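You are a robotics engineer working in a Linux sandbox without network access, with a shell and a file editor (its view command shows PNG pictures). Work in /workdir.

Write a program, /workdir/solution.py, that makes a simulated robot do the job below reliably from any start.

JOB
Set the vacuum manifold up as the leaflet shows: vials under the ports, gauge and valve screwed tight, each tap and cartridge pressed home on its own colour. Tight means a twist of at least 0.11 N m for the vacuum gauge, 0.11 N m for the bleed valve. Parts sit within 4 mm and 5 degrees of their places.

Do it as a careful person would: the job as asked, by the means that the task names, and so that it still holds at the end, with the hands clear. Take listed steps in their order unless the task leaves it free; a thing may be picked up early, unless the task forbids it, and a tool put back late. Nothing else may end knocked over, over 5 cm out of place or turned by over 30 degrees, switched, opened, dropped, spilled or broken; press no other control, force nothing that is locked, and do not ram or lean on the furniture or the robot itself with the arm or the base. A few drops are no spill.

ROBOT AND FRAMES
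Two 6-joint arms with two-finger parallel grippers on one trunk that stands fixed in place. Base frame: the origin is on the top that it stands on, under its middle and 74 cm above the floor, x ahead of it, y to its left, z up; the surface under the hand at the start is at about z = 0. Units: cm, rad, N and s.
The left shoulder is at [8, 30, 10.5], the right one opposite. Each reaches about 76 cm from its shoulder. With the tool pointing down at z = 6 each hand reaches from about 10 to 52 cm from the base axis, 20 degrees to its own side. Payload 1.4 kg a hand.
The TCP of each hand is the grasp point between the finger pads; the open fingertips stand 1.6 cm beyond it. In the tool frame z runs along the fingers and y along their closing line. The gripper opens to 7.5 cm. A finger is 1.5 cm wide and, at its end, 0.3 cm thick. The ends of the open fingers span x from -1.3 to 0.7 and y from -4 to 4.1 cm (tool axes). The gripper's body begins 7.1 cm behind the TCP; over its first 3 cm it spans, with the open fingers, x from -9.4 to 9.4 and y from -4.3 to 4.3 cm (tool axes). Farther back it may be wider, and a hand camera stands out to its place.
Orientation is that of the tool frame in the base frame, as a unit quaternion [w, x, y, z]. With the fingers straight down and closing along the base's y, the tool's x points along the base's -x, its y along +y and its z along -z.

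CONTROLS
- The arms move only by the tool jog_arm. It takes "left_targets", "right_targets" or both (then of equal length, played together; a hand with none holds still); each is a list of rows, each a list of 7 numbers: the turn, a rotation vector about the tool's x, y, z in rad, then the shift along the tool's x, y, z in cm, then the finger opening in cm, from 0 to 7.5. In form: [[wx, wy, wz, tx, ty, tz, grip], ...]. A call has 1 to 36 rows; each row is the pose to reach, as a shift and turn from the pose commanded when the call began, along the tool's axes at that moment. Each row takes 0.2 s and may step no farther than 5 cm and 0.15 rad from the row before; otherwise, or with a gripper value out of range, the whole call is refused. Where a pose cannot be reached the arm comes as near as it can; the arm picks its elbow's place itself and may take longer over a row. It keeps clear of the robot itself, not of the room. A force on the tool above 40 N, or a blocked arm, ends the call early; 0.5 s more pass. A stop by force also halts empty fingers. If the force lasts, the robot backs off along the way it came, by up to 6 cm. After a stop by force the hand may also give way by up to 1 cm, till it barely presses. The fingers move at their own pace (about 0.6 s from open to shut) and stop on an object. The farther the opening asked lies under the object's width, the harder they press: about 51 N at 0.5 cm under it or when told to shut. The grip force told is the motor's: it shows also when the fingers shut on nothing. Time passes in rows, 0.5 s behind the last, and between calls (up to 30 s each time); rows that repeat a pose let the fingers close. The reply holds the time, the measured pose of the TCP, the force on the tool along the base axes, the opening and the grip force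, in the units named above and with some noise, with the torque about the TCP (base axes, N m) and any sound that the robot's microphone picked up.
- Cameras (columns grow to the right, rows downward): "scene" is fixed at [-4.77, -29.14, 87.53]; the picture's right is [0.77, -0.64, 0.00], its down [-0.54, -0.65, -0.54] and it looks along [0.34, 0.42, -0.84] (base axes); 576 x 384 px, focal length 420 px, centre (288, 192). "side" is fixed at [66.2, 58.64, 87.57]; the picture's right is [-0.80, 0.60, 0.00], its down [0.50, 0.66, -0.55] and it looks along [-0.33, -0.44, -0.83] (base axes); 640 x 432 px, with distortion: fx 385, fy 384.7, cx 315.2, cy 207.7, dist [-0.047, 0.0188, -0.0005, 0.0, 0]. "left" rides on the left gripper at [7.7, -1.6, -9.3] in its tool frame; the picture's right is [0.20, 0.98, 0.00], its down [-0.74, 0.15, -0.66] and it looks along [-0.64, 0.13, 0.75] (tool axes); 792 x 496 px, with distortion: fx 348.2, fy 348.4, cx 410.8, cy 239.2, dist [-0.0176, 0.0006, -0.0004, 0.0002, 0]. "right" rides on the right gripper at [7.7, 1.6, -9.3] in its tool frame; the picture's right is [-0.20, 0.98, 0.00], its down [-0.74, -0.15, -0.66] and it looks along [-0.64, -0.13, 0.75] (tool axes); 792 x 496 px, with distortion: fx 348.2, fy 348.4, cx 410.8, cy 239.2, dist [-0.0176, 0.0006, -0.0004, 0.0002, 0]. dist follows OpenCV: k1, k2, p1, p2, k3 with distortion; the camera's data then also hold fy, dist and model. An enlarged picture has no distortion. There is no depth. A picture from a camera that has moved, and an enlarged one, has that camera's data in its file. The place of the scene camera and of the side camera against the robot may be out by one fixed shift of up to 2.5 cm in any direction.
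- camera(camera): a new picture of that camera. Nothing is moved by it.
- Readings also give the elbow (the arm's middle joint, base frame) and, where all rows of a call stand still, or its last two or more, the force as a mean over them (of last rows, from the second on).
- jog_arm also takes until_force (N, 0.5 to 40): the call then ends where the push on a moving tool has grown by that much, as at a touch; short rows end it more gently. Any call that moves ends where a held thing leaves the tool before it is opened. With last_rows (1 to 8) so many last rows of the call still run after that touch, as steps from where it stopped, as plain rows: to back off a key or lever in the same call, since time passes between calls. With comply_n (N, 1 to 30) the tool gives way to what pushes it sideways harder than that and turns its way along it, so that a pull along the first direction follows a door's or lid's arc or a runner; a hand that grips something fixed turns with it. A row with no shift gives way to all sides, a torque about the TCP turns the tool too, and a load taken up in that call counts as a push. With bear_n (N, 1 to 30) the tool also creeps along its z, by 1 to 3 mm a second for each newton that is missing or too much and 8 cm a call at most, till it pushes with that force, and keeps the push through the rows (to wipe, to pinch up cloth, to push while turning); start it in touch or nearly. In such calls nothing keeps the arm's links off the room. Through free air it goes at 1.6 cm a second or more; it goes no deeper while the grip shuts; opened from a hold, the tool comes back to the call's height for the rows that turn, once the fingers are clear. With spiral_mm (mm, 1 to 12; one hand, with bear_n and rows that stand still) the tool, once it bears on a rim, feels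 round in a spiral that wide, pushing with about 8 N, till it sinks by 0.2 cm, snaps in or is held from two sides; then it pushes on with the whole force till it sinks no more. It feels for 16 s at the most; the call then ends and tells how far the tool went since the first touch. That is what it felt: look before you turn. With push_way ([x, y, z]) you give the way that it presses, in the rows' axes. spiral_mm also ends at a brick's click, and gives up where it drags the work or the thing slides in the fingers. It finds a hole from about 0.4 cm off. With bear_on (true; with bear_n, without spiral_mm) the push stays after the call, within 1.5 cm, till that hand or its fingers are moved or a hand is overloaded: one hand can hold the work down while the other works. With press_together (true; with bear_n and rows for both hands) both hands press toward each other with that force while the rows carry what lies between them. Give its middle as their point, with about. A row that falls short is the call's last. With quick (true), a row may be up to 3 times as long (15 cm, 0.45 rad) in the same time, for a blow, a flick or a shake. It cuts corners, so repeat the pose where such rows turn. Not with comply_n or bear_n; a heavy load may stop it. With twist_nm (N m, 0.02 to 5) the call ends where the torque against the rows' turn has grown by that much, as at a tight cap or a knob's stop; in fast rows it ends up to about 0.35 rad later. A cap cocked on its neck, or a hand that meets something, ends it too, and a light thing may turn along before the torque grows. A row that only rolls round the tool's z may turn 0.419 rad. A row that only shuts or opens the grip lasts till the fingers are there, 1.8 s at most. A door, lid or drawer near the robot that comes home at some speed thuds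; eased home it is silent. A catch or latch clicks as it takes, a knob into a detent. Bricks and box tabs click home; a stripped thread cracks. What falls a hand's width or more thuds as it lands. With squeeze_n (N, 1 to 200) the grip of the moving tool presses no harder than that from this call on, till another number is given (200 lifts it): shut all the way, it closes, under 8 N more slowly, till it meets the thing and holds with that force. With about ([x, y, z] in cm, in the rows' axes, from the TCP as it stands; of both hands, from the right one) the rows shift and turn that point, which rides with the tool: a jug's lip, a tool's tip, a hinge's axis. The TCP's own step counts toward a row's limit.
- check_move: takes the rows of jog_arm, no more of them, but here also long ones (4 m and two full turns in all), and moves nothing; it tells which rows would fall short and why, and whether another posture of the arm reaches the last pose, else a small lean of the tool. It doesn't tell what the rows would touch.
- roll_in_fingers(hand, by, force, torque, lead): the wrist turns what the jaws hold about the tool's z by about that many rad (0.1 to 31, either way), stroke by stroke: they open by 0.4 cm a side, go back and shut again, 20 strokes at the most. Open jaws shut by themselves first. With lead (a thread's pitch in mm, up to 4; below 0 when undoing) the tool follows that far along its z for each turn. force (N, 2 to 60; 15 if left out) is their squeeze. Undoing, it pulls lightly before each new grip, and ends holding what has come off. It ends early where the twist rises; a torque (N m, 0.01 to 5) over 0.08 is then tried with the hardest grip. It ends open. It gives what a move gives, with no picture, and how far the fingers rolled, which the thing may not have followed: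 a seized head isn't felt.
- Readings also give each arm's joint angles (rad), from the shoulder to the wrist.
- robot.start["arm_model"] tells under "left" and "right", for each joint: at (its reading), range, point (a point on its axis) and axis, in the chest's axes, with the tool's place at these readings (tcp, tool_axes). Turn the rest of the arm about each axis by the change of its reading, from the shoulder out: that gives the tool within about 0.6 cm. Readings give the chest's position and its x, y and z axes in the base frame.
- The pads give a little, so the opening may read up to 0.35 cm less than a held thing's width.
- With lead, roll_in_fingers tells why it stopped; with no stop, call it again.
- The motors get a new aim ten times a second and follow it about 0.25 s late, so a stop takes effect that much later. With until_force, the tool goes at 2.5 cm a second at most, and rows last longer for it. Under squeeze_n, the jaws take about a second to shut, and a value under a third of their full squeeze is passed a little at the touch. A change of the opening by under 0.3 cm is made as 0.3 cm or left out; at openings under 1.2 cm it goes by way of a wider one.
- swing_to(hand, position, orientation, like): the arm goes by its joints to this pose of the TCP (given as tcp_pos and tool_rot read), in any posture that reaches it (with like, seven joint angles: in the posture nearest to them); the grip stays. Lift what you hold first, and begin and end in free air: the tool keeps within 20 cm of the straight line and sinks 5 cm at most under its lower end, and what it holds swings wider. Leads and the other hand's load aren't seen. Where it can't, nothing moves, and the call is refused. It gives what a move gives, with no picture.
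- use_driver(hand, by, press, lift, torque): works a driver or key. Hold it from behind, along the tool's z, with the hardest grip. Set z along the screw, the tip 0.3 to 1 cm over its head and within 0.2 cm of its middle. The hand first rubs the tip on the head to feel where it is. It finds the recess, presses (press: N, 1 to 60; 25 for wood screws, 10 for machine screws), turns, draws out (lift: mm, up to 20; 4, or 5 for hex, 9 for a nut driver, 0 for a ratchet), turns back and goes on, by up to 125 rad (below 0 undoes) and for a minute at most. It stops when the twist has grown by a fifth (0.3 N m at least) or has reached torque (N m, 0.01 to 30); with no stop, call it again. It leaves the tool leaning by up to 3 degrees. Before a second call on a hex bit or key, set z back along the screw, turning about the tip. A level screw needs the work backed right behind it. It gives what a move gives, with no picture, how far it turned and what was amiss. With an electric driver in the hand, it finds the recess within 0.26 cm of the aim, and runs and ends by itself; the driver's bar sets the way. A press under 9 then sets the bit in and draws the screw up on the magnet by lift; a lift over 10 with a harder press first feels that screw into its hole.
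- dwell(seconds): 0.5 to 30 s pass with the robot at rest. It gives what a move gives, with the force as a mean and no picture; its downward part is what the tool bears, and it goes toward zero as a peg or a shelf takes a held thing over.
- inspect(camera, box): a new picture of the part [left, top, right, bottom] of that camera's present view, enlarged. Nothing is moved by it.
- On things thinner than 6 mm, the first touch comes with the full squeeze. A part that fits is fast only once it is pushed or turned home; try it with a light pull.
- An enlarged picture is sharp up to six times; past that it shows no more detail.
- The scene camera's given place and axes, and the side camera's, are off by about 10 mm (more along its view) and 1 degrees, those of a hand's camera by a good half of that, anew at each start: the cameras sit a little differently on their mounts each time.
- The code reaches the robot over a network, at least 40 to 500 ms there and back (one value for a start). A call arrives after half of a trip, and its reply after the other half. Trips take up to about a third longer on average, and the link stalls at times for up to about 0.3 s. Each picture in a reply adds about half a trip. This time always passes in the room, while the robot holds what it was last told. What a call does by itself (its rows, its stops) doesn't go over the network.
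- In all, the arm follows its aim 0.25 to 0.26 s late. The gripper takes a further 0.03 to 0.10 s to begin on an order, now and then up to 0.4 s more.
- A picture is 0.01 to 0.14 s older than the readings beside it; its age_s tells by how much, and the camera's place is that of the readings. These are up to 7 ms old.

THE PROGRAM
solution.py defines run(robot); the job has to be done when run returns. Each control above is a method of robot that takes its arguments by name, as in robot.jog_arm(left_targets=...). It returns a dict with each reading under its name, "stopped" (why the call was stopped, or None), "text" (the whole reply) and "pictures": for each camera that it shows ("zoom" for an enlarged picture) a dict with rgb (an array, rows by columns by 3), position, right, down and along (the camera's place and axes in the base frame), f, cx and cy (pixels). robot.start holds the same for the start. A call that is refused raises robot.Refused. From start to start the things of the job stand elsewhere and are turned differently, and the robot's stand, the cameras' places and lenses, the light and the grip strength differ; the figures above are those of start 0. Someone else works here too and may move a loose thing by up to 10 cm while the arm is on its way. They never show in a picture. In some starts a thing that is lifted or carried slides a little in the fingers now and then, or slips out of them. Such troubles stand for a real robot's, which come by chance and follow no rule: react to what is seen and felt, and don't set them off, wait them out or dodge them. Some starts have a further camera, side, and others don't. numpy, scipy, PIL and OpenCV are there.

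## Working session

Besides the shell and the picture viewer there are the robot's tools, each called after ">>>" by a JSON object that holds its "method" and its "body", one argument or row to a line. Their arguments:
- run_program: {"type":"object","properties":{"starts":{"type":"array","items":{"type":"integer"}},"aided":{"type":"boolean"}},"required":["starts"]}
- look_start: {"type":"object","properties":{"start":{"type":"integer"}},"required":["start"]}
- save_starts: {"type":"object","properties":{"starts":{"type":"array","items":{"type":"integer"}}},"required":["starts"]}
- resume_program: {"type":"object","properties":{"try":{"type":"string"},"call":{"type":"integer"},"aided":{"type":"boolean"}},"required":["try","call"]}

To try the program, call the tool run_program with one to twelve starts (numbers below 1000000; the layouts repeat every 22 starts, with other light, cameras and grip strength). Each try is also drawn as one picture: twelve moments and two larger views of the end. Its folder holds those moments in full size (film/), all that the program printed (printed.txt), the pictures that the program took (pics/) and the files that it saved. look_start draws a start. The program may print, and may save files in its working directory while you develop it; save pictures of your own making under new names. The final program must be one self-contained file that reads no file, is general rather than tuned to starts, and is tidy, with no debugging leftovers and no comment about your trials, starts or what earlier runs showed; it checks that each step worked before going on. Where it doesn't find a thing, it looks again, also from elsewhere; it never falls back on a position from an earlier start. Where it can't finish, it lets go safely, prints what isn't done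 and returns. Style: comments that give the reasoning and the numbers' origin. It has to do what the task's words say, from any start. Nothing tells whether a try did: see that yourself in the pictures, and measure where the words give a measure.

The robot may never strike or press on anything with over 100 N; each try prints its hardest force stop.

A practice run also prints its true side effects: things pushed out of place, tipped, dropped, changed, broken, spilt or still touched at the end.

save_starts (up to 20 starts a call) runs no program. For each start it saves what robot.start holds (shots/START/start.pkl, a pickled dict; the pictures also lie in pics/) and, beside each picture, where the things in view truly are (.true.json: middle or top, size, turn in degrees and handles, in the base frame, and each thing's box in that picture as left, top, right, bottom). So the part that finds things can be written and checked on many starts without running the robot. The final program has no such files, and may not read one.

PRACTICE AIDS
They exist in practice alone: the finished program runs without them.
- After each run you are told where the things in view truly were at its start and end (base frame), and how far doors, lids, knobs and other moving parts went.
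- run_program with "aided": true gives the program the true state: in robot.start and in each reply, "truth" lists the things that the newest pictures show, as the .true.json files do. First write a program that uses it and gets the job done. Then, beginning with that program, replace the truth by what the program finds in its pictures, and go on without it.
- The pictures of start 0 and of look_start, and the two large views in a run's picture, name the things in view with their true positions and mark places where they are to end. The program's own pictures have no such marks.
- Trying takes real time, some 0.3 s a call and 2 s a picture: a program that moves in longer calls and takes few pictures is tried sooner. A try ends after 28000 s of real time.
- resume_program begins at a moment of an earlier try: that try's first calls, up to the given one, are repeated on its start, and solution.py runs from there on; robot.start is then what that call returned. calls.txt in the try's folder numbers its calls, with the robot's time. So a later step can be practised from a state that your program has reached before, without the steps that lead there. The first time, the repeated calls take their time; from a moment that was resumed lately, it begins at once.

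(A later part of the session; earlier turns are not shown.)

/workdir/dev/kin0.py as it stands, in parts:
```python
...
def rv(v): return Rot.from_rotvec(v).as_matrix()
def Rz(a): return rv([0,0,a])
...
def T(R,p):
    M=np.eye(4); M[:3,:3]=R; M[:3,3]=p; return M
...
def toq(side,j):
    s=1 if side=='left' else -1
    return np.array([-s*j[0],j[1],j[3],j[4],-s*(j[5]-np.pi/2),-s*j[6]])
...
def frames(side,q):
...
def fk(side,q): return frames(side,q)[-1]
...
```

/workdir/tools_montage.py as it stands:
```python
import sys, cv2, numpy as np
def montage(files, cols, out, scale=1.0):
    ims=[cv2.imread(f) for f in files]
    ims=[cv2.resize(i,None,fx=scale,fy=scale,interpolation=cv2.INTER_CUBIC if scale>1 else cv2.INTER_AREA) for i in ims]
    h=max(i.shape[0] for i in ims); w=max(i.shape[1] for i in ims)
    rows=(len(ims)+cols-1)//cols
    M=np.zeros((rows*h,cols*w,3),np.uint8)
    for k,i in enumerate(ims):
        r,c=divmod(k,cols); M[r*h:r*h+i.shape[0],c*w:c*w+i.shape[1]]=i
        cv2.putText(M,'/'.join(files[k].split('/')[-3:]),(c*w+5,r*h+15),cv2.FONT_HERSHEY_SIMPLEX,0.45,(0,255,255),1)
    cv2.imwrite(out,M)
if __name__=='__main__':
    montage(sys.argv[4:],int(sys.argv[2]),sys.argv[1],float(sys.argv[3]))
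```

>>> {"method": "run_program", "body": {
  "starts": [1,23,45],
  "aided": true
}}

```text
start 1: the program ran to its end; ended at 179 s after 219 calls; force stops 0; side effects: none; picture: runs/005_start1/film.png
truly, at the start (base frame, cm): manifold tank middle [31.1, 18.9, 5.0], turned -90.0 degrees; manifold tube rack middle [47.3, 60.2, 4.4], turned 102.0 degrees; manifold cover middle [24.4, 44.3, 3.1], turned 143.0 degrees; collection vial middle [21.7, 27.2, 3.8], turned -12.0 degrees; collection vial middle [24.7, -7.6, 3.8], turned -90.0 degrees; collection vial middle [36.4, -4.9, 3.8], turned -70.0 degrees; collection vial middle [42.4, 20.5, 3.8], turned 99.0 degrees; collection vial middle [13.3, 9.7, 3.8], turned 89.0 degrees; red manifold tap middle [42.7, -11.0, 0.5], turned 143.0 degrees; red cartridge middle [35.9, -14.7, 0.9], turned -96.0 degrees; yellow manifold tap middle [44.1, -4.9, 0.5], turned 32.0 degrees; yellow cartridge middle [52.6, 9.3, 0.9], turned 137.0 degrees; green manifold tap middle [23.4, -21.7, 0.5], turned -63.0 degrees; green cartridge middle [24.7, -0.5, 0.9], turned 71.0 degrees; blue manifold tap middle [15.2, 15.2, 0.5], turned 120.0 degrees; blue cartridge middle [52.5, 4.9, 0.9], turned -180.0 degrees
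truly, at the end (base frame, cm): manifold tank middle [28.9, 20.1, 5.0], turned -79.0 degrees; manifold tube rack middle [47.3, 60.2, 4.4], turned 102.0 degrees; manifold cover middle [24.4, 44.4, 3.1], turned 143.0 degrees; collection vial middle [17.1, 23.1, 0.8], turned 95.0 degrees; collection vial middle [24.7, -7.6, 3.8], turned -90.0 degrees; collection vial middle [36.4, -4.9, 3.8], turned -70.0 degrees; collection vial middle [42.4, 20.5, 3.8], turned 99.0 degrees; collection vial middle [13.3, 9.7, 3.8], turned 89.0 degrees; red manifold tap middle [42.7, -11.0, 0.5], turned 143.0 degrees; red cartridge middle [35.9, -14.7, 0.9], turned -96.0 degrees; yellow manifold tap middle [44.1, -4.9, 0.5], turned 32.0 degrees; yellow cartridge middle [52.6, 9.3, 0.9], turned 137.0 degrees; green manifold tap middle [23.4, -21.7, 0.5], turned -63.0 degrees; green cartridge middle [24.7, -0.5, 0.9], turned 71.0 degrees; blue manifold tap middle [15.2, 15.2, 0.5], turned 120.0 degrees; blue cartridge middle [52.5, 4.9, 0.9], turned -180.0 degrees

start 23: the program ran to its end; ended at 172 s after 219 calls; force stops 0; side effects: none; picture: runs/005_start23/film.png
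truly, at the start (base frame, cm): manifold tank middle [31.1, 18.9, 5.0], turned -90.0 degrees; manifold tube rack middle [47.3, 60.2, 4.4], turned 102.0 degrees; manifold cover middle [24.4, 44.3, 3.1], turned 143.0 degrees; collection vial middle [21.7, 27.2, 3.8], turned -12.0 degrees; collection vial middle [24.7, -7.6, 3.8], turned -90.0 degrees; collection vial middle [36.4, -4.9, 3.8], turned -70.0 degrees; collection vial middle [42.4, 20.5, 3.8], turned 99.0 degrees; collection vial middle [13.3, 9.7, 3.8], turned 89.0 degrees; red manifold tap middle [42.7, -11.0, 0.5], turned 143.0 degrees; red cartridge middle [35.9, -14.7, 0.9], turned -96.0 degrees; yellow manifold tap middle [44.1, -4.9, 0.5], turned 32.0 degrees; yellow cartridge middle [52.6, 9.3, 0.9], turned 137.0 degrees; green manifold tap middle [23.4, -21.7, 0.5], turned -63.0 degrees; green cartridge middle [24.7, -0.5, 0.9], turned 71.0 degrees; blue manifold tap middle [15.2, 15.2, 0.5], turned 120.0 degrees; blue cartridge middle [52.5, 4.9, 0.9], turned -180.0 degrees
truly, at the end (base frame, cm): manifold tank middle [29.2, 20.1, 5.0], turned -81.0 degrees; manifold tube rack middle [47.3, 60.2, 4.4], turned 102.0 degrees; manifold cover middle [24.4, 44.3, 3.1], turned 143.0 degrees; collection vial middle [17.0, 25.2, 0.8], turned -90.0 degrees; collection vial middle [24.7, -7.6, 3.8], turned -90.0 degrees; collection vial middle [36.4, -4.9, 3.8], turned -70.0 degrees; collection vial middle [42.4, 20.5, 3.8], turned 99.0 degrees; collection vial middle [13.3, 9.7, 3.8], turned 89.0 degrees; red manifold tap middle [42.7, -11.0, 0.5], turned 143.0 degrees; red cartridge middle [35.9, -14.7, 0.9], turned -96.0 degrees; yellow manifold tap middle [44.1, -4.9, 0.5], turned 32.0 degrees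; yellow cartridge middle [52.6, 9.3, 0.9], turned 137.0 degrees; green manifold tap middle [23.4, -21.7, 0.5], turned -63.0 degrees; green cartridge middle [24.7, -0.5, 0.9], turned 71.0 degrees; blue manifold tap middle [15.2, 15.2, 0.5], turned 120.0 degrees; blue cartridge middle [52.5, 4.9, 0.9], turned -180.0 degrees

start 45: the program ran to its end; ended at 222 s after 219 calls; force stops 0; side effects: none; picture: runs/005_start45/film.png
truly, at the start (base frame, cm): manifold tank middle [31.1, 18.9, 5.0], turned -90.0 degrees; manifold tube rack middle [47.3, 60.2, 4.4], turned 102.0 degrees; manifold cover middle [24.4, 44.3, 3.1], turned 143.0 degrees; collection vial middle [21.7, 27.2, 3.8], turned -12.0 degrees; collection vial middle [24.7, -7.6, 3.8], turned -90.0 degrees; collection vial middle [36.4, -4.9, 3.8], turned -70.0 degrees; collection vial middle [42.4, 20.5, 3.8], turned 99.0 degrees; collection vial middle [13.3, 9.7, 3.8], turned 89.0 degrees; red manifold tap middle [42.7, -11.0, 0.5], turned 143.0 degrees; red cartridge middle [35.9, -14.7, 0.9], turned -96.0 degrees; yellow manifold tap middle [44.1, -4.9, 0.5], turned 32.0 degrees; yellow cartridge middle [52.6, 9.3, 0.9], turned 137.0 degrees; green manifold tap middle [23.4, -21.7, 0.5], turned -63.0 degrees; green cartridge middle [24.7, -0.5, 0.9], turned 71.0 degrees; blue cartridge middle [52.5, 4.9, 0.9], turned -180.0 degrees; purple manifold tap middle [14.5, -3.2, 0.5], turned -69.0 degrees
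truly, at the end (base frame, cm): manifold tank middle [28.9, 20.0, 5.0], turned -79.0 degrees; manifold tube rack middle [47.3, 60.2, 4.4], turned 102.0 degrees; manifold cover middle [24.4, 44.4, 3.1], turned 143.0 degrees; collection vial middle [16.3, 26.5, 0.8], turned -87.0 degrees; collection vial middle [24.7, -7.6, 3.8], turned -90.0 degrees; collection vial middle [36.4, -4.9, 3.8], turned -70.0 degrees; collection vial middle [42.4, 20.5, 3.8], turned 99.0 degrees; collection vial middle [13.3, 9.7, 3.8], turned 89.0 degrees; red manifold tap middle [42.7, -11.0, 0.5], turned 143.0 degrees; red cartridge middle [35.9, -14.7, 0.9], turned -96.0 degrees; yellow manifold tap middle [44.1, -4.9, 0.5], turned 32.0 degrees; yellow cartridge middle [52.6, 9.3, 0.9], turned 137.0 degrees; green manifold tap middle [23.4, -21.7, 0.5], turned -63.0 degrees; green cartridge middle [24.7, -0.5, 0.9], turned 71.0 degrees; blue manifold tap middle [15.2, 15.2, 0.5], turned 120.0 degrees; blue cartridge middle [52.5, 4.9, 0.9], turned -180.0 degrees
```

```bash
cd /workdir; ls runs/005_start1/pics/*.png | wc -l; python3 tools_montage.py v/m1.png 4 0.6 $(ls runs/005_start1/pics/*_left.png | sed -n '2~4p'); python3 - <<'E'
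import pickle,numpy as np,sys
sys.path.insert(0,'dev')
from kin0 import *
np.set_printoptions(precision=3,suppress=True,linewidth=150)
for s in (1,45):
    log=pickle.load(open(f'runs/005_start{s}/log.pkl','rb'))
    for side in('left','right'):
        D=np.array([toq(side,l['r'][side+'_joint angles'])-l['cmd'] for l in log if l['side']==side])
        E=np.array([np.array(l['r'][side+'_tcp_pos'])-fk(side,l['cmd'])[:3,3] for l in log if l['side']==side])
        print(s,side,len(D),D.mean(0),D.std(0),np.abs(D).max(0),E.mean(0),E.std(0))
E
```

```text
75
1 left 44 [ 0.    -0.001  0.001 -0.002 -0.001  0.   ] [0.005 0.005 0.012 0.011 0.014 0.01 ] [0.011 0.009 0.02  0.017 0.022 0.016] [-0.007  0.029 -0.003] [0.222 0.17  0.308]
1 right 27 [-0.068  0.048 -0.045  0.052 -0.074  0.04 ] [0.188 0.107 0.116 0.165 0.201 0.086] [0.641 0.42  0.489 0.846 0.773 0.24 ] [ 0.051 -0.276 -0.549] [0.757 1.674 1.021]
45 left 44 [-0.    -0.001  0.001 -0.002 -0.001  0.001] [0.005 0.005 0.012 0.011 0.013 0.009] [0.013 0.015 0.02  0.017 0.023 0.017] [-0.012  0.024 -0.014] [0.231 0.168 0.32 ]
45 right 27 [-0.065  0.052 -0.051  0.057 -0.082  0.04 ] [0.184 0.115 0.133 0.176 0.225 0.088] [0.62  0.459 0.568 0.903 0.86  0.247] [-0.005 -0.073 -0.492] [0.764 1.337 1.011]
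```

View /workdir/v/m1.png

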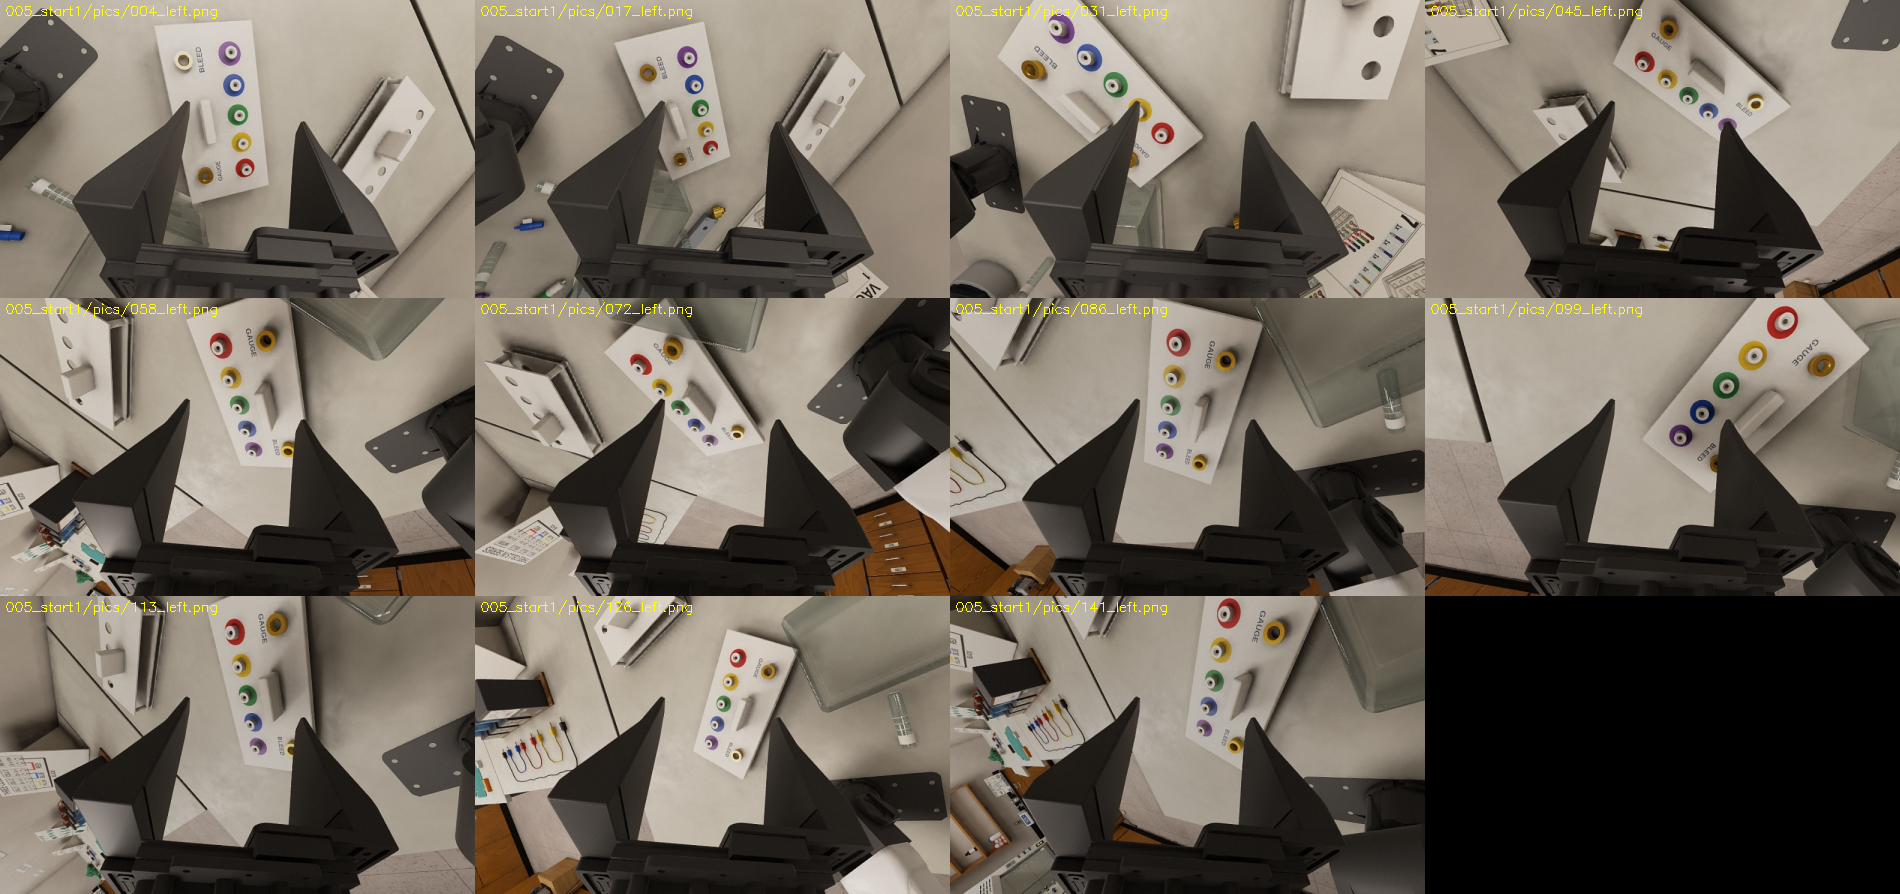

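```bash
cd /workdir && python3 - <<'E'
import pickle,numpy as np,sys
sys.path.insert(0,'dev')
from kin0 import *
np.set_printoptions(precision=2,suppress=True,linewidth=150)
log=pickle.load(open(f'runs/005_start1/log.pkl','rb'))
for l in log:
    if l['side']=='right':
        d=toq('right',l['r']['right_joint angles'])-l['cmd']
        if abs(d).max()>0.03: print(l['cmd'],d,fk('right',l['cmd'])[:3,3],l['r']['right_wrist_force'])
E
python3 tools_montage.py v/m1.png 2 1.0 $(ls runs/005_start45/pics/*_left.png | sed -n '20p;30p') $(ls runs/005_start45/pics/*_right.png | sed -n '5p;12p')
```

```text
[ 0.71 -0.63  2.13  0.75  0.37 -1.36] [-0.03  0.04 -0.03  0.09 -0.06  0.16] [ 32.7  -20.46  25.63] [-1.1, 0.0, -3.1]
[ 0.77 -0.68  2.14  1.07  0.2  -1.18] [-0.    0.12 -0.04 -0.06  0.04 -0.05] [ 25.97 -20.76  19.79] [0.6, -0.3, -3.2]
[ 0.65 -0.86  2.21  0.92  0.12 -1.79] [-0.17  0.1  -0.03  0.12 -0.28  0.2 ] [ 28.23 -21.03  24.67] [1.1, 0.1, 0.1]
[ 0.27 -1.25  2.5   0.77 -0.19 -1.54] [ 0.15  0.42 -0.22  0.21  0.03 -0.04] [ 25.92 -25.76  21.61] [0.8, -2.8, -3.6]
[ 1.07 -0.91  2.48  0.99  0.71 -1.78] [-0.64  0.07 -0.2  -0.01 -0.77  0.19] [ 26.04 -22.98  18.88] [0.8, -1.1, 1.2]
[ 1.06 -1.    2.85  0.04  0.64 -1.76] [-0.63  0.15 -0.49  0.85 -0.62  0.15] [ 28.75 -17.04  18.98] [1.6, -1.5, 2.7]
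[ 0.81 -0.64  2.12  1.12  0.24 -0.42] [-0.04  0.08 -0.05  0.09 -0.    0.24] [ 22.99 -20.39  18.01] [0.6, -1.9, -4.6]
[ 1.23 -0.92  2.36  1.08  0.67 -0.42] [-0.47  0.37 -0.28  0.12 -0.41  0.24] [ 21.19 -22.16  17.7 ] [0.3, 0.1, -0.8]
```

View /workdir/v/m1.png

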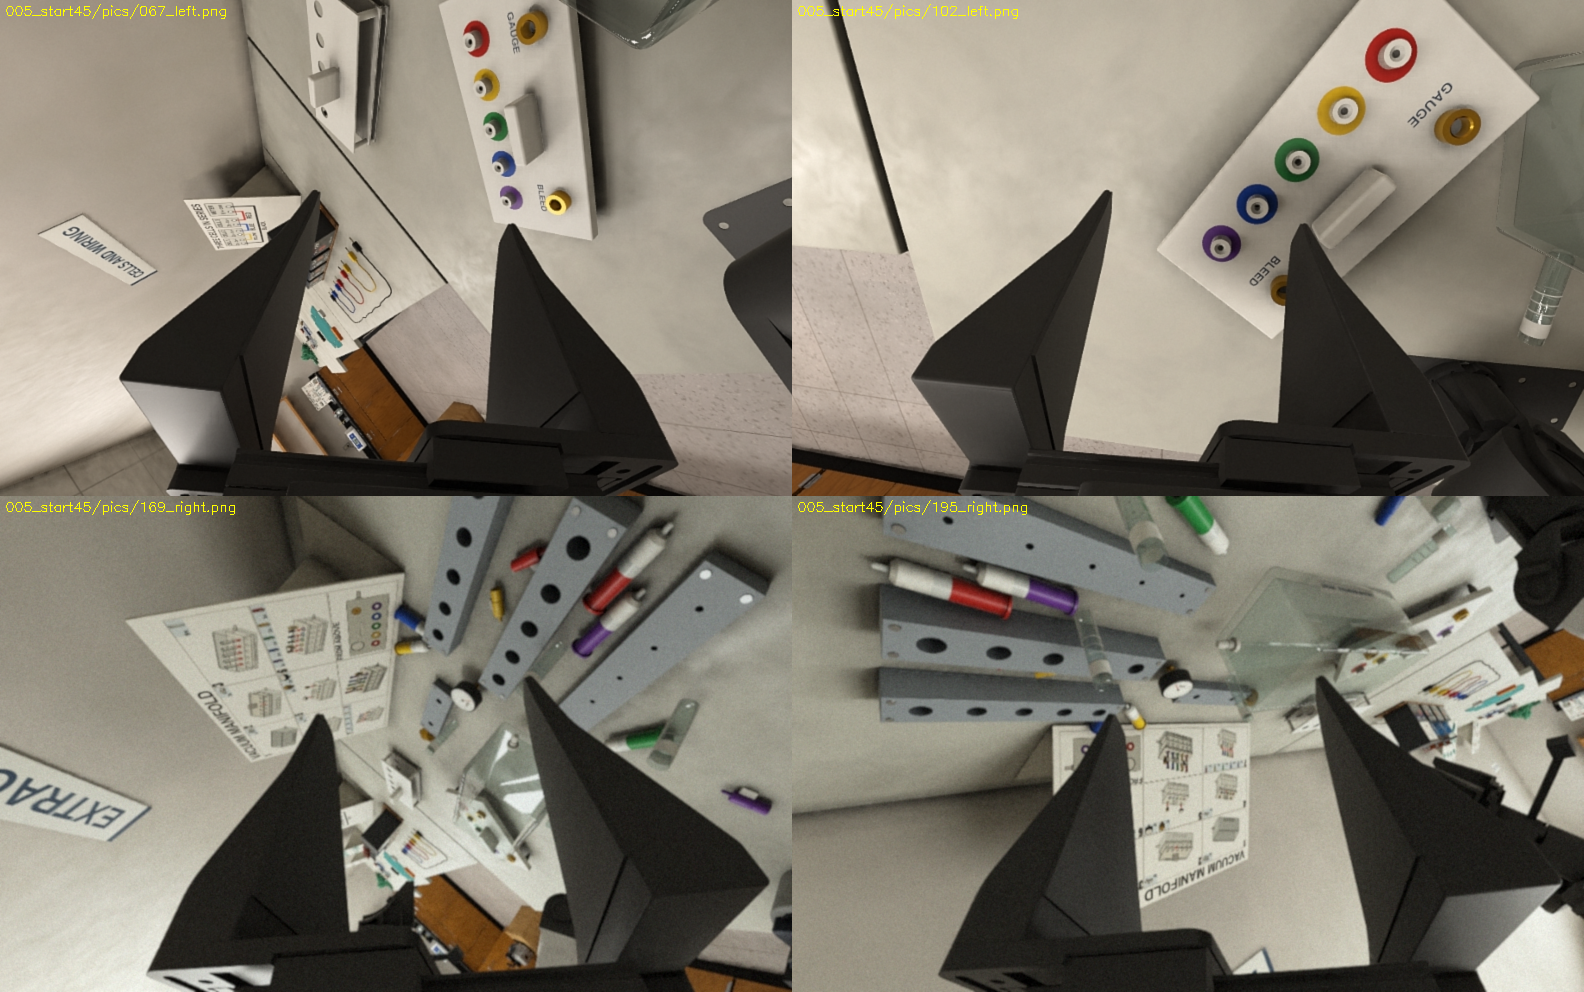

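```bash
cd /workdir/dev && cat > vis0.py <<'E'
import numpy as np, cv2
from kin0 import *
class Cam:
    def __init__(s,p,M=None):
        s.rgb=p['rgb']; s.f=p['f']; s.fy=p.get('fy',p['f']); s.cx=p['cx']; s.cy=p['cy']; s.dist=np.array(p.get('dist',np.zeros(5)),float)
        R=np.array([p['right'],p['down'],p['along']]).T; u,_,v=np.linalg.svd(R)
        s.given=T(u@v,p['position']); s.M=s.given if M is None else M
        s.K=np.array([[s.f,0,s.cx],[0,s.fy,s.cy],[0,0,1]])
    def pc(s,P):
        x=P[...,0]/P[...,2]; y=P[...,1]/P[...,2]; r=x*x+y*y; k1,k2,p1,p2,_=s.dist; g=1+r*(k1+k2*r)
        return np.stack([s.f*(x*g+2*p1*x*y+p2*(r+2*x*x))+s.cx,s.fy*(y*g+p1*(r+2*y*y)+2*p2*x*y)+s.cy],-1)
    def proj(s,P): return s.pc((np.asarray(P,float)-s.M[:3,3])@s.M[:3,:3])
    def ray(s,uv):
        n=cv2.undistortPoints(np.asarray(uv,float).reshape(-1,1,2),s.K,s.dist).reshape(-1,2)
        d=np.c_[n,np.ones(len(n))]@s.M[:3,:3].T; return d/np.linalg.norm(d,axis=1)[:,None]
    def onz(s,uv,z):
        d=s.ray(uv); return s.M[:3,3]+d*((z-s.M[2,3])/d[:,2])[:,None]
def ap(M,P): return np.asarray(P,float)@M[:3,:3].T+M[:3,3]
def se3(v): return T(rv(v[:3]),v[3:6])
def un3(M): return np.r_[Rot.from_matrix(M[:3,:3]).as_rotvec(),M[:3,3]]
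inv=np.linalg.inv
def bil(im,uv):
    sh=uv.shape[:-1]; u=uv.reshape(-1,uv.shape[-2],2).astype(np.float32)
    return cv2.remap(im,u[...,0],u[...,1],cv2.INTER_LINEAR,borderMode=cv2.BORDER_REPLICATE).reshape(sh+(-1,))
E
cat > m1.py <<'E'
import json
from vis0 import *
np.set_printoptions(precision=2,suppress=True,linewidth=150)
p=json.load(open('../runs/003_start2/pics/009_zoom.json')); p['rgb']=None; c=Cam(p)
O=inv(T(Rz(np.radians(145)),[24.1,13.9,0]))
for z in (1.6,2.0,2.4):
  print(z); print(ap(O,c.onz([[171,48],[332,13],[398,309],[209,362],[224,80],[231,128],[238,179],[246,232],[254,288],[305,64],[342,256]],z)).T)
E
python3 m1.py; cd ..; python3 - <<'E'
import pickle,numpy as np,sys
sys.path.insert(0,'dev')
from kin0 import *
np.set_printoptions(precision=2,suppress=True,linewidth=150)
log=pickle.load(open(f'runs/005_start1/log.pkl','rb'))
for l in log:
    if l['side']=='right':
        q=toq('right',l['r']['right_joint angles']); d=q-l['cmd']
        a=fk('right',l['cmd']);b=fk('right',q)
        print(abs(d).max().round(2),b[:3,3]-a[:3,3],Rot.from_matrix(b[:3,:3]@a[:3,:3].T).as_rotvec(),frames('right',l['cmd'])[2][:3,3],l['r']['right_elbow'])
E
```

```text
1.6
[[-13.44 -12.97  10.07   9.86  -9.65  -5.7   -1.74   2.17   6.05  -9.25   5.62]
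 [ -5.1    6.65   6.34  -5.47  -1.8   -1.87  -1.97  -2.03  -2.11   3.95   3.66]
 [  1.6    1.6    1.6    1.6    1.6    1.6    1.6    1.6    1.6    1.6    1.6 ]]
2.0
[[-13.17 -12.7   10.23  10.02  -9.39  -5.47  -1.52   2.36   6.23  -9.     5.8 ]
 [ -5.04   6.64   6.34  -5.41  -1.76  -1.83  -1.93  -1.99  -2.07   3.96   3.67]
 [  2.     2.     2.     2.     2.     2.     2.     2.     2.     2.     2.  ]]
2.4
[[-12.89 -12.43  10.38  10.17  -9.14  -5.23  -1.31   2.56   6.41  -8.74   5.98]
 [ -4.98   6.64   6.34  -5.35  -1.72  -1.79  -1.89  -1.94  -2.03   3.97   3.68]
 [  2.4    2.4    2.4    2.4    2.4    2.4    2.4    2.4    2.4    2.4    2.4 ]]
0.16 [-0.77 -0.38 -1.87] [ 0.1   0.13 -0.09] [ -4.35 -38.83  31.8 ] [-4.01, -38.0, 32.39]
0.02 [ 0.1  -0.33 -0.31] [ 0.   -0.01 -0.02] [  1.55 -34.51  35.55] [1.4, -34.6, 35.5]
0.12 [2.61 1.4  0.23] [-0.07 -0.03  0.02] [ -4.41 -40.14  31.08] [-2.61, -38.3, 32.9]
0.02 [-0.45 -0.33 -0.64] [-0.01  0.02 -0.02] [ -1.06 -32.34  35.16] [-1.2, -32.4, 35.11]
0.02 [ 0.51 -0.05  0.28] [-0.02 -0.02  0.01] [ -6.11 -31.6   32.74] [-6.0, -31.71, 32.8]
0.28 [-1.24 -0.14 -4.51] [ 0.18  0.35 -0.12] [ -8.35 -40.88  27.73] [-8.3, -37.39, 29.71]
0.42 [ 0.99  3.27 -2.65] [-0.18  0.36  0.15] [-16.23 -36.11  18.81] [-9.99, -37.12, 28.3]
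0.77 [ 1.36 -1.09  0.29] [ 0.66  0.35 -0.29] [ -3.15 -46.53  26.63] [-10.11, -37.31, 28.11]
0.85 [-0.17 -7.88 -1.1 ] [ 0.04  0.63 -0.16] [ -3.95 -47.59  24.77] [-10.1, -37.4, 28.01]
0.02 [ 0.01 -0.13 -0.41] [-0.01 -0.01  0.01] [ -5.51 -30.62  33.17] [-5.6, -30.71, 33.09]
0.02 [-0.53 -0.37 -0.46] [-0.01  0.02  0.01] [  0.81 -33.94  35.49] [0.59, -34.0, 35.41]
0.02 [-0.46 -0.43 -0.64] [-0.02  0.01  0.  ] [  3.62 -30.81  36.51] [3.4, -30.89, 36.48]
0.02 [-0.29 -0.16  0.3 ] [-0.   -0.    0.01] [ -6.06 -36.02  31.88] [-6.2, -35.99, 31.79]
0.02 [ 0.14 -0.08 -0.15] [-0.02  0.   -0.  ] [ -8.47 -31.34  31.08] [-8.3, -31.29, 31.23]
0.02 [-0.13 -0.   -0.27] [0.   0.   0.01] [  1.39 -38.52  34.17] [1.3, -38.6, 34.11]
0.02 [-0.04 -0.09 -0.34] [-0.01 -0.   -0.01] [ -0.85 -33.99  34.96] [-1.11, -34.2, 34.91]
0.02 [-0.26 -0.25 -0.69] [-0.01  0.03 -0.02] [  7.91 -29.65  36.9 ] [7.68, -29.7, 36.91]
0.01 [-0.23  0.18  0.09] [ 0.01  0.01 -0.  ] [ 13.03 -25.72  36.15] [12.8, -25.79, 36.2]
0.02 [ 0.11 -0.14 -0.34] [-0.02  0.01  0.01] [  5.45 -30.    36.78] [5.91, -30.01, 36.79]
0.01 [-0.3   0.08 -0.14] [ 0.01  0.   -0.01] [  7.31 -29.09  36.9 ] [7.1, -29.29, 36.91]
0.24 [-0.82 -0.51 -0.66] [ 0.04  0.12 -0.25] [ -3.44 -39.93  31.72] [-2.59, -38.31, 32.91]
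0.47 [ 1.16  0.84 -0.5 ] [ 0.17  0.44 -0.44] [ -0.29 -47.95  26.47] [-2.59, -38.31, 32.91]
0.02 [-0.19 -0.01 -0.45] [ 0.01  0.02 -0.  ] [  7.2  -27.08  36.87] [7.2, -27.2, 36.91]
0.01 [ 0.08 -0.52 -0.12] [-0.01 -0.01 -0.02] [ 15.91 -20.87  34.27] [15.88, -21.01, 34.28]
0.02 [-0.29  0.12  0.3 ] [0.03 0.01 0.01] [  8.49 -25.41  36.7 ] [8.4, -25.61, 36.7]
0.02 [ 0.46 -0.2   0.58] [-0.01 -0.04  0.01] [ 12.33 -29.51  36.54] [12.01, -29.5, 36.58]
0.01 [ 0.14 -0.19 -0.7 ] [-0.02  0.01  0.01] [ 11.22 -27.94  36.65] [11.5, -27.8, 36.6]
```

```bash
cd /workdir/dev && cat > m2.py <<'E'
import json,sys,pickle
from vis0 import *
from scipy.optimize import least_squares
np.set_printoptions(precision=3,suppress=True,linewidth=150)
HUE=[0,23,66,112,138]
def blobs(rgb):
    g=rgb.astype(np.float32); m=np.median(g.reshape(-1,3),0); g=np.clip(g*m.mean()/m,0,255).astype(np.uint8)
    h=cv2.cvtColor(cv2.GaussianBlur(g,(0,0),1),cv2.COLOR_RGB2HSV).astype(int); out=[]
    for k,H in enumerate(HUE):
        d=np.abs((h[...,0]-H+90)%180-90)
        n,l,st,c=cv2.connectedComponentsWithStats(((d<[8,9,16,11,13][k])&(h[...,1]>110)&(h[...,2]>45)).astype(np.uint8))
        out.append([(st[i,0]+st[i,2]/2-.5,st[i,1]+st[i,3]/2-.5) for i in range(1,n) if st[i,4]>60])
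    return out
def circ(c,r,n=40):
    a=np.arange(n)*2*np.pi/n; return np.c_[c[0]+r*np.cos(a),c[1]+r*np.sin(a),np.full(n,c[2])],np.c_[-np.sin(a),np.cos(a),0*a]
def seg(a,b,n):
    t=np.linspace(.05,.95,n)[:,None]; a=np.array(a);b=np.array(b); return a+(b-a)*t,np.tile((b-a)/np.linalg.norm(b-a),(n,1))
G0=dict(dx=3.9,py=-1.9,rr=1.4,bx=7.4,by=3.8,bz=0.8,br=1.1,bi=0.6,pz=1.2,pr=0.65,ph=0.22,wy=5.75)
def model(g):
    E=[]
    for k in range(5):
        x=(k-2)*g['dx']; E+=[circ([x,g['py'],0],g['rr']),circ([x,g['py'],g['pz']],g['ph'],12)]
    for s in(-1,1): E+=[circ([s*g['bx'],g['by'],g['bz']],g['br'],30),circ([s*g['bx'],g['by'],g['bz']],g['bi'],16)]
    a,b=11.25,g['wy']; c=[[-a,-b,0],[a,-b,0],[a,b,0],[-a,b,0]]
    E+=[seg(c[i],c[(i+1)%4],24) for i in range(4)]
    return np.vstack([e[0] for e in E]),np.vstack([e[1] for e in E]),np.concatenate([[i]*len(e[0]) for i,e in enumerate(E)])
def search(cam,lab,CO,P,D,rad):
    uv=cam.pc(ap(CO,P)); t=cam.pc(ap(CO,P+0.01*D))-uv; n=np.c_[-t[:,1],t[:,0]]; n/=np.linalg.norm(n,axis=1)[:,None]
    s=np.arange(-rad-1,rad+1.01,0.5); v=bil(lab,uv[:,None]+s[None,:,None]*n[:,None])
    g=np.linalg.norm(v[:,4:]-v[:,:-4],axis=2); s=s[2:-2]
    i=np.argmax((g*np.exp(-.5*(s/rad)**2))[:,1:-1],1)+1; k=np.arange(len(P)); a,b,c=g[k,i-1],g[k,i],g[k,i+1]
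    ok=(b>=a)&(b>=c)&(b>7)&(uv[:,0]>3)&(uv[:,1]>3)&(uv[:,0]<lab.shape[1]-4)&(uv[:,1]<lab.shape[0]-4)&(v[:,:,0].min(1)>12)
    o=s[i]+0.25*(a-c)/np.minimum(a-2*b+c,-1e-6)
    return uv+n*o[:,None],n,ok
def fit(cam,lab,CO,g,rads=(6,4,3,2)):
    P,D,I=model(g)
    for rad in rads:
        m,n,ok=search(cam,lab,CO,P,D,rad)
        if rad>4: ok&=(I<10)&(I%2==0)|(I>=14)
        r=least_squares(lambda x:((cam.pc(ap(CO@se3(x),P[ok]))-m[ok])*n[ok]).sum(1),np.zeros(6),loss='cauchy',f_scale=rad/4,max_nfev=15); CO=CO@se3(r.x)
    return CO,(m,n,ok),np.mean(np.abs(r.fun)<0.6)*ok.mean()
if __name__=='__main__':
  V=[]
  for s in (1,23,45):
    log=pickle.load(open(f'../runs/005_start{s}/log.pkl','rb'))
    O=T(Rz(np.radians(143)),[24.4,44.35,2.4])
    for l in log:
        if l['side']!='left': continue
        cam=Cam(l['pic']); B=blobs(cam.rgb); R3=np.array([[(k-2)*3.9,-1.9,0] for k in range(5)]); CO=inv(cam.M)@O
        uv=cam.pc(ap(CO,R3)); best=None
        for k in range(5):
            for b in B[k]:
                sh=np.array(b)-uv[k]; m=[(j,min(B[j],key=lambda c:np.linalg.norm(c-uv[j]-sh))) for j in range(5) if B[j]]
                m=[(j,c) for j,c in m if np.linalg.norm(c-uv[j]-sh)<15]
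                if np.linalg.norm(sh)<90 and (best is None or len(m)>len(best)): best=m
        if best is None or len(best)<4: continue
        J=[j for j,c in best]; U=np.array([c for j,c in best])
        x=least_squares(lambda x:np.r_[(cam.pc(ap(se3(x)@CO,R3[J]))-U).ravel()/2,x[:3]/0.06,x[3:]/1],np.zeros(6)).x
        lab=cv2.cvtColor(cv2.GaussianBlur(cam.rgb.astype(np.float32)/255,(0,0),0.7),cv2.COLOR_RGB2Lab)
        CO,ms,sc=fit(cam,lab,se3(x)@CO,G0); cam.rgb=None
        V.append(dict(s=s,cam=cam,lab=lab.astype(np.float16),CO=CO,ms=ms,sc=sc,r=l['r'],cmd=l['cmd']))
  g=dict(G0); keys=list(g)
  for it in range(4):
    print(len(V),np.percentile([v['sc'] for v in V],[10,50,90]))
    H=np.zeros((len(keys),)*2); b=np.zeros(len(keys)); P=model(g)[0]; dP=[model({**g,k:g[k]+1e-4})[0] for k in keys]
    for v in V:
        m,n,ok=v['ms']; f=lambda C,P:((v['cam'].pc(ap(C,P[ok]))-m[ok])*n[ok]).sum(1)
        r=f(v['CO'],P); w=1/np.sqrt(1+(r/0.6)**2)
        A=np.array([(f(v['CO']@se3(e*1e-4),P)-r)/1e-4 for e in np.eye(6)]).T*w[:,None]; Bm=np.array([(f(v['CO'],d)-r)/1e-4 for d in dP]).T*w[:,None]
        Bm=Bm-A@np.linalg.lstsq(A,Bm,rcond=None)[0]; H+=Bm.T@Bm; b+=Bm.T@(r*w)
    d=-np.linalg.solve(H,b); g={k:g[k]+1.3*x for k,x in zip(keys,d)}; print({k:round(float(x),3) for k,x in g.items()})
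    for v in V: v['CO'],v['ms'],v['sc']=fit(v['cam'],v['lab'].astype(np.float32),v['CO'],g,(3,2))
  for v in V: del v['lab']
  pickle.dump(V,open('V.pkl','wb'))
E
time python3 m2.py
```

```text
105 [0.318 0.393 0.473]Traceback (most recent call last):
  File "/workdir/dev/m2.py", line 71, in <module>
    d=-np.linalg.solve(H,b); g={k:g[k]+1.3*x for k,x in zip(keys,d)}; print({k:round(float(x),3) for k,x in g.items()})
       ~~~~~~~~~~~~~~~^^^^^
    r = gufunc(a, b, signature=signature)
    raise LinAlgError("Singular matrix")
numpy.linalg.LinAlgError: Singular matrix

real	0m14.207s
user	0m11.265s
sys	0m1.828s
```

```bash
cd /workdir/dev && sed -i 's/np.linalg.solve(H,b)/np.linalg.solve(H+np.eye(len(H))*100,b)/; s/&(v\[:,:,0\].min(1)>12)/\&((v[:,:,0].min(1)>12)|(v[:,:,0].max(1)>0)\&(v[:,[0,-1],0].min(1)>12))/' m2.py && sed -i 's/  for v in V: del v\[.lab.\]/  ims=[]\n  for v in V[5::25][:4]:\n    im=(cv2.cvtColor(v["lab"].astype(np.float32),cv2.COLOR_Lab2BGR)*255).astype(np.uint8); im=cv2.resize(im,None,fx=2,fy=2)\n    for u in v["cam"].pc(ap(v["CO"],model(g)[0])): cv2.circle(im,tuple(np.round(u*2+.5).astype(int)),1,(255,0,255),-1)\n    c=np.clip(v["cam"].pc(v["CO"][:3,3])*2,300,[1284,692]).astype(int); ims.append(im[c[1]-300:c[1]+300,c[0]-300:c[0]+300])\n  cv2.imwrite("..\/v\/m1.png",np.hstack(ims[:3]))\n  for v in V: del v["lab"]/' m2.py && sed -i 's/range(4):\n    print/range(6):/' m2.py && time python3 m2.py
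```

```text
105 [0.318 0.395 0.475]
{'dx': 3.86, 'py': -1.964, 'rr': 1.405, 'bx': 7.338, 'by': 3.701, 'bz': 0.851, 'br': 1.055, 'bi': 0.588, 'pz': 1.221, 'pr': 0.65, 'ph': 0.219, 'wy': 5.706}
105 [0.365 0.491 0.582]
{'dx': 3.84, 'py': -2.008, 'rr': 1.402, 'bx': 7.286, 'by': 3.631, 'bz': 0.933, 'br': 1.022, 'bi': 0.585, 'pz': 1.228, 'pr': 0.65, 'ph': 0.217, 'wy': 5.676}
105 [0.393 0.547 0.634]
{'dx': 3.833, 'py': -2.04, 'rr': 1.4, 'bx': 7.264, 'by': 3.594, 'bz': 0.974, 'br': 1.009, 'bi': 0.587, 'pz': 1.229, 'pr': 0.65, 'ph': 0.218, 'wy': 5.681}
105 [0.393 0.567 0.661]
{'dx': 3.83, 'py': -2.07, 'rr': 1.398, 'bx': 7.256, 'by': 3.559, 'bz': 0.987, 'br': 1.007, 'bi': 0.588, 'pz': 1.23, 'pr': 0.65, 'ph': 0.217, 'wy': 5.697}
real	0m20.598s
user	0m18.211s
sys	0m1.596s
```

View /workdir/v/m1.png

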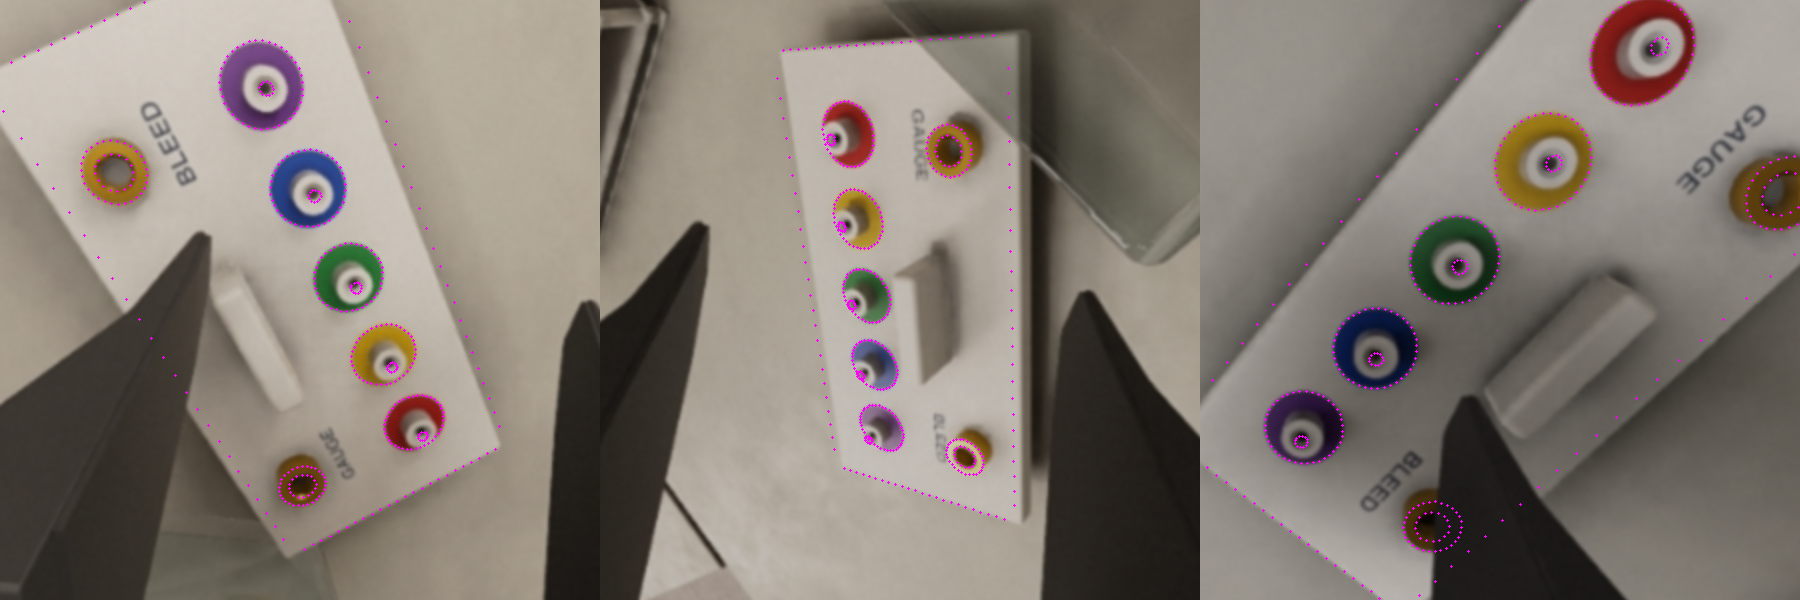

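```bash
cd /workdir/dev && sed -i 's/^G0=.*/G0=dict(dx=3.8,py=-2.4,rr=1.39,bx=7.2,by=3.2,bz=1.0,br=1.0,bi=0.58,pz=1.0,pr=0.65,ph=0.22,wy=5.75)/; s/(k-2)\*3.9,-1.9,0/(k-2)*3.8,-2.4,0/' m2.py && python3 m2.py && cat > m3.py <<'E'
import pickle
from vis0 import *
from scipy.optimize import least_squares
np.set_printoptions(precision=2,suppress=True,linewidth=170)
V=pickle.load(open('V.pkl','rb'))
for s in (1,23,45):
    W=[v for v in V if v['s']==s and v['sc']>0.55]
    O=T(Rz(np.radians(143)),[24.4,44.35,2.4])
    print(s,len(W))
    for v in W[::3]:
        q=toq('left',v['r']['left_joint angles']); C=O@inv(v['CO']); E=inv(v['cam'].given)@C
        M=fk('left',q); X=inv(M)@v['cam'].given; E=inv(M)@C@inv(X)
        print(q,np.degrees(un3(E)[:3]),E[:3,3],round(v['sc'],2))
E
python3 m3.py
```

```text
108 [0.466 0.547 0.664]
{'dx': 3.82, 'py': -2.433, 'rr': 1.393, 'bx': 7.239, 'by': 3.19, 'bz': 1.002, 'br': 1.006, 'bi': 0.582, 'pz': 0.793, 'pr': 0.65, 'ph': 0.19, 'wy': 5.725}
108 [0.562 0.677 0.799]
{'dx': 3.824, 'py': -2.442, 'rr': 1.396, 'bx': 7.246, 'by': 3.189, 'bz': 1.0, 'br': 1.007, 'bi': 0.585, 'pz': 0.798, 'pr': 0.65, 'ph': 0.191, 'wy': 5.722}
108 [0.576 0.69  0.803]
{'dx': 3.825, 'py': -2.445, 'rr': 1.397, 'bx': 7.248, 'by': 3.188, 'bz': 1.002, 'br': 1.007, 'bi': 0.586, 'pz': 0.798, 'pr': 0.65, 'ph': 0.191, 'wy': 5.722}
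108 [0.571 0.69  0.803]
{'dx': 3.825, 'py': -2.446, 'rr': 1.397, 'bx': 7.248, 'by': 3.188, 'bz': 1.001, 'br': 1.007, 'bi': 0.586, 'pz': 0.798, 'pr': 0.65, 'ph': 0.191, 'wy': 5.721}
1 32
[ 0.17 -0.19  1.95  1.42 -0.53  1.04] [2.29 1.74 2.81] [-0.59  0.08 -0.48] 0.8
[ 0.72 -0.19  1.9   1.24 -0.01  1.32] [4.03 1.23 0.65] [-0.44 -0.85  0.25] 0.64
[ 0.48 -0.36  1.85  1.38 -0.26  1.81] [ 3.55 -1.06  1.42] [-0.76 -0.27  0.32] 0.77
[ 0.94 -0.36  2.    1.28  0.6  -0.09] [-0.95  3.68 -1.6 ] [ 1.12 -0.22  0.51] 0.66
[ 0.73 -0.31  1.78  1.41  0.13 -0.63] [-3.16  3.18  0.32] [ 1.35 -0.04  0.24] 0.72
[ 0.41 -0.87  1.91  1.41 -0.03 -1.17] [-3.49  1.17  0.55] [1.14 1.12 0.28] 0.71
[ 0.22 -0.1   1.78  1.39 -0.29 -1.9 ] [-3.58 -1.45  2.11] [0.83 0.56 0.04] 0.67
[ 1.23 -0.31  2.09  1.04  0.28 -1.77] [-5.02 -0.85 -0.7 ] [0.66 1.85 0.84] 0.59
[ 1.08 -0.68  2.15  1.07  0.38 -1.05] [-4.23  1.82 -1.48] [1.47 1.15 0.59] 0.58
[ 0.82 -0.9   2.03  1.33  0.24 -1.48] [-3.57 -0.19 -0.49] [0.88 1.56 0.51] 0.79
[ 0.25 -0.95  2.21  1.23 -0.12 -1.85] [-3.24 -1.42  0.9 ] [0.29 1.34 0.63] 0.75
23 34
[ 0.17 -0.19  1.95  1.41 -0.52  1.04] [2.06 2.25 2.98] [ 0.35 -0.51  0.71] 0.83
[ 0.71 -0.19  1.9   1.24 -0.01  1.32] [4.03 1.92 0.97] [ 0.48 -1.37  1.36] 0.58
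[ 0.48 -0.37  1.85  1.38 -0.26  1.81] [ 3.45 -0.39  1.75] [ 0.12 -0.83  1.49] 0.73
[ 0.94 -0.36  2.    1.28  0.6  -0.09] [-0.98  4.23 -1.25] [ 1.94 -0.64  1.65] 0.67
[ 0.73 -0.31  1.78  1.41  0.12 -0.63] [-3.16  3.87  0.64] [ 2.16 -0.37  1.37] 0.73
[ 0.67 -0.58  2.11  1.2   0.04 -1.35] [-4.52  1.6   0.59] [1.9  0.56 1.6 ] 0.65
[ 0.36 -0.62  2.08  1.42 -0.15 -1.37] [-4.14  1.44  1.86] [1.83 0.21 1.37] 0.67
[ 0.85 -0.51  2.12  1.36  0.16 -1.85] [-4.37 -0.79  0.47] [1.44 0.77 1.81] 0.64
[ 1.23 -0.41  1.89  1.36  0.46 -1.29] [-4.31  1.63 -1.37] [1.66 0.75 1.84] 0.82
[ 1.05 -0.73  2.08  1.24  0.42 -1.41] [-4.22  1.03 -1.1 ] [1.55 1.   1.86] 0.8
[ 0.83 -0.9   2.03  1.34  0.25 -1.47] [-3.75  0.58 -0.25] [1.56 1.09 1.73] 0.81
[ 0.25 -0.95  2.21  1.23 -0.11 -1.85] [-3.43 -0.81  1.15] [0.99 0.93 1.85] 0.77
45 35
[ 0.17 -0.19  1.95  1.41 -0.53  1.04] [2.81 1.82 3.11] [-0.17 -0.27  0.18] 0.79
[ 0.72 -0.19  1.9   1.24 -0.01  1.32] [4.84 1.37 1.06] [ 0.02 -1.17  0.92] 0.6
[ 0.48 -0.37  1.86  1.38 -0.26  1.81] [ 4.05 -0.9   1.82] [-0.34 -0.55  1.  ] 0.74
[ 0.94 -0.36  2.    1.28  0.6  -0.09] [-0.03  3.86 -1.13] [ 1.7  -0.53  1.27] 0.69
[ 0.73 -0.31  1.77  1.41  0.12 -0.64] [-2.27  3.45  0.71] [ 1.92 -0.28  0.92] 0.74
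[ 0.67 -0.58  2.11  1.2   0.04 -1.35] [-3.61  1.26  0.73] [1.78 0.7  1.17] 0.67
[ 0.36 -0.62  2.08  1.42 -0.15 -1.36] [-3.25  1.12  1.93] [1.68 0.29 0.88] 0.69
[ 1.07 -0.5   2.17  1.04  0.32 -1.69] [-4.11 -0.41 -0.46] [1.29 1.45 1.62] 0.77
[ 1.23 -0.41  1.89  1.36  0.46 -1.29] [-3.56  1.36 -1.29] [1.49 0.95 1.4 ] 0.85
[ 1.05 -0.73  2.08  1.24  0.42 -1.41] [-3.33  0.65 -0.99] [1.43 1.23 1.44] 0.77
[ 0.82 -0.9   2.03  1.33  0.25 -1.47] [-2.8   0.18 -0.17] [1.41 1.36 1.26] 0.76
[ 0.26 -0.95  2.21  1.23 -0.11 -1.85] [-2.55 -1.09  1.25] [0.85 1.08 1.38] 0.77
```

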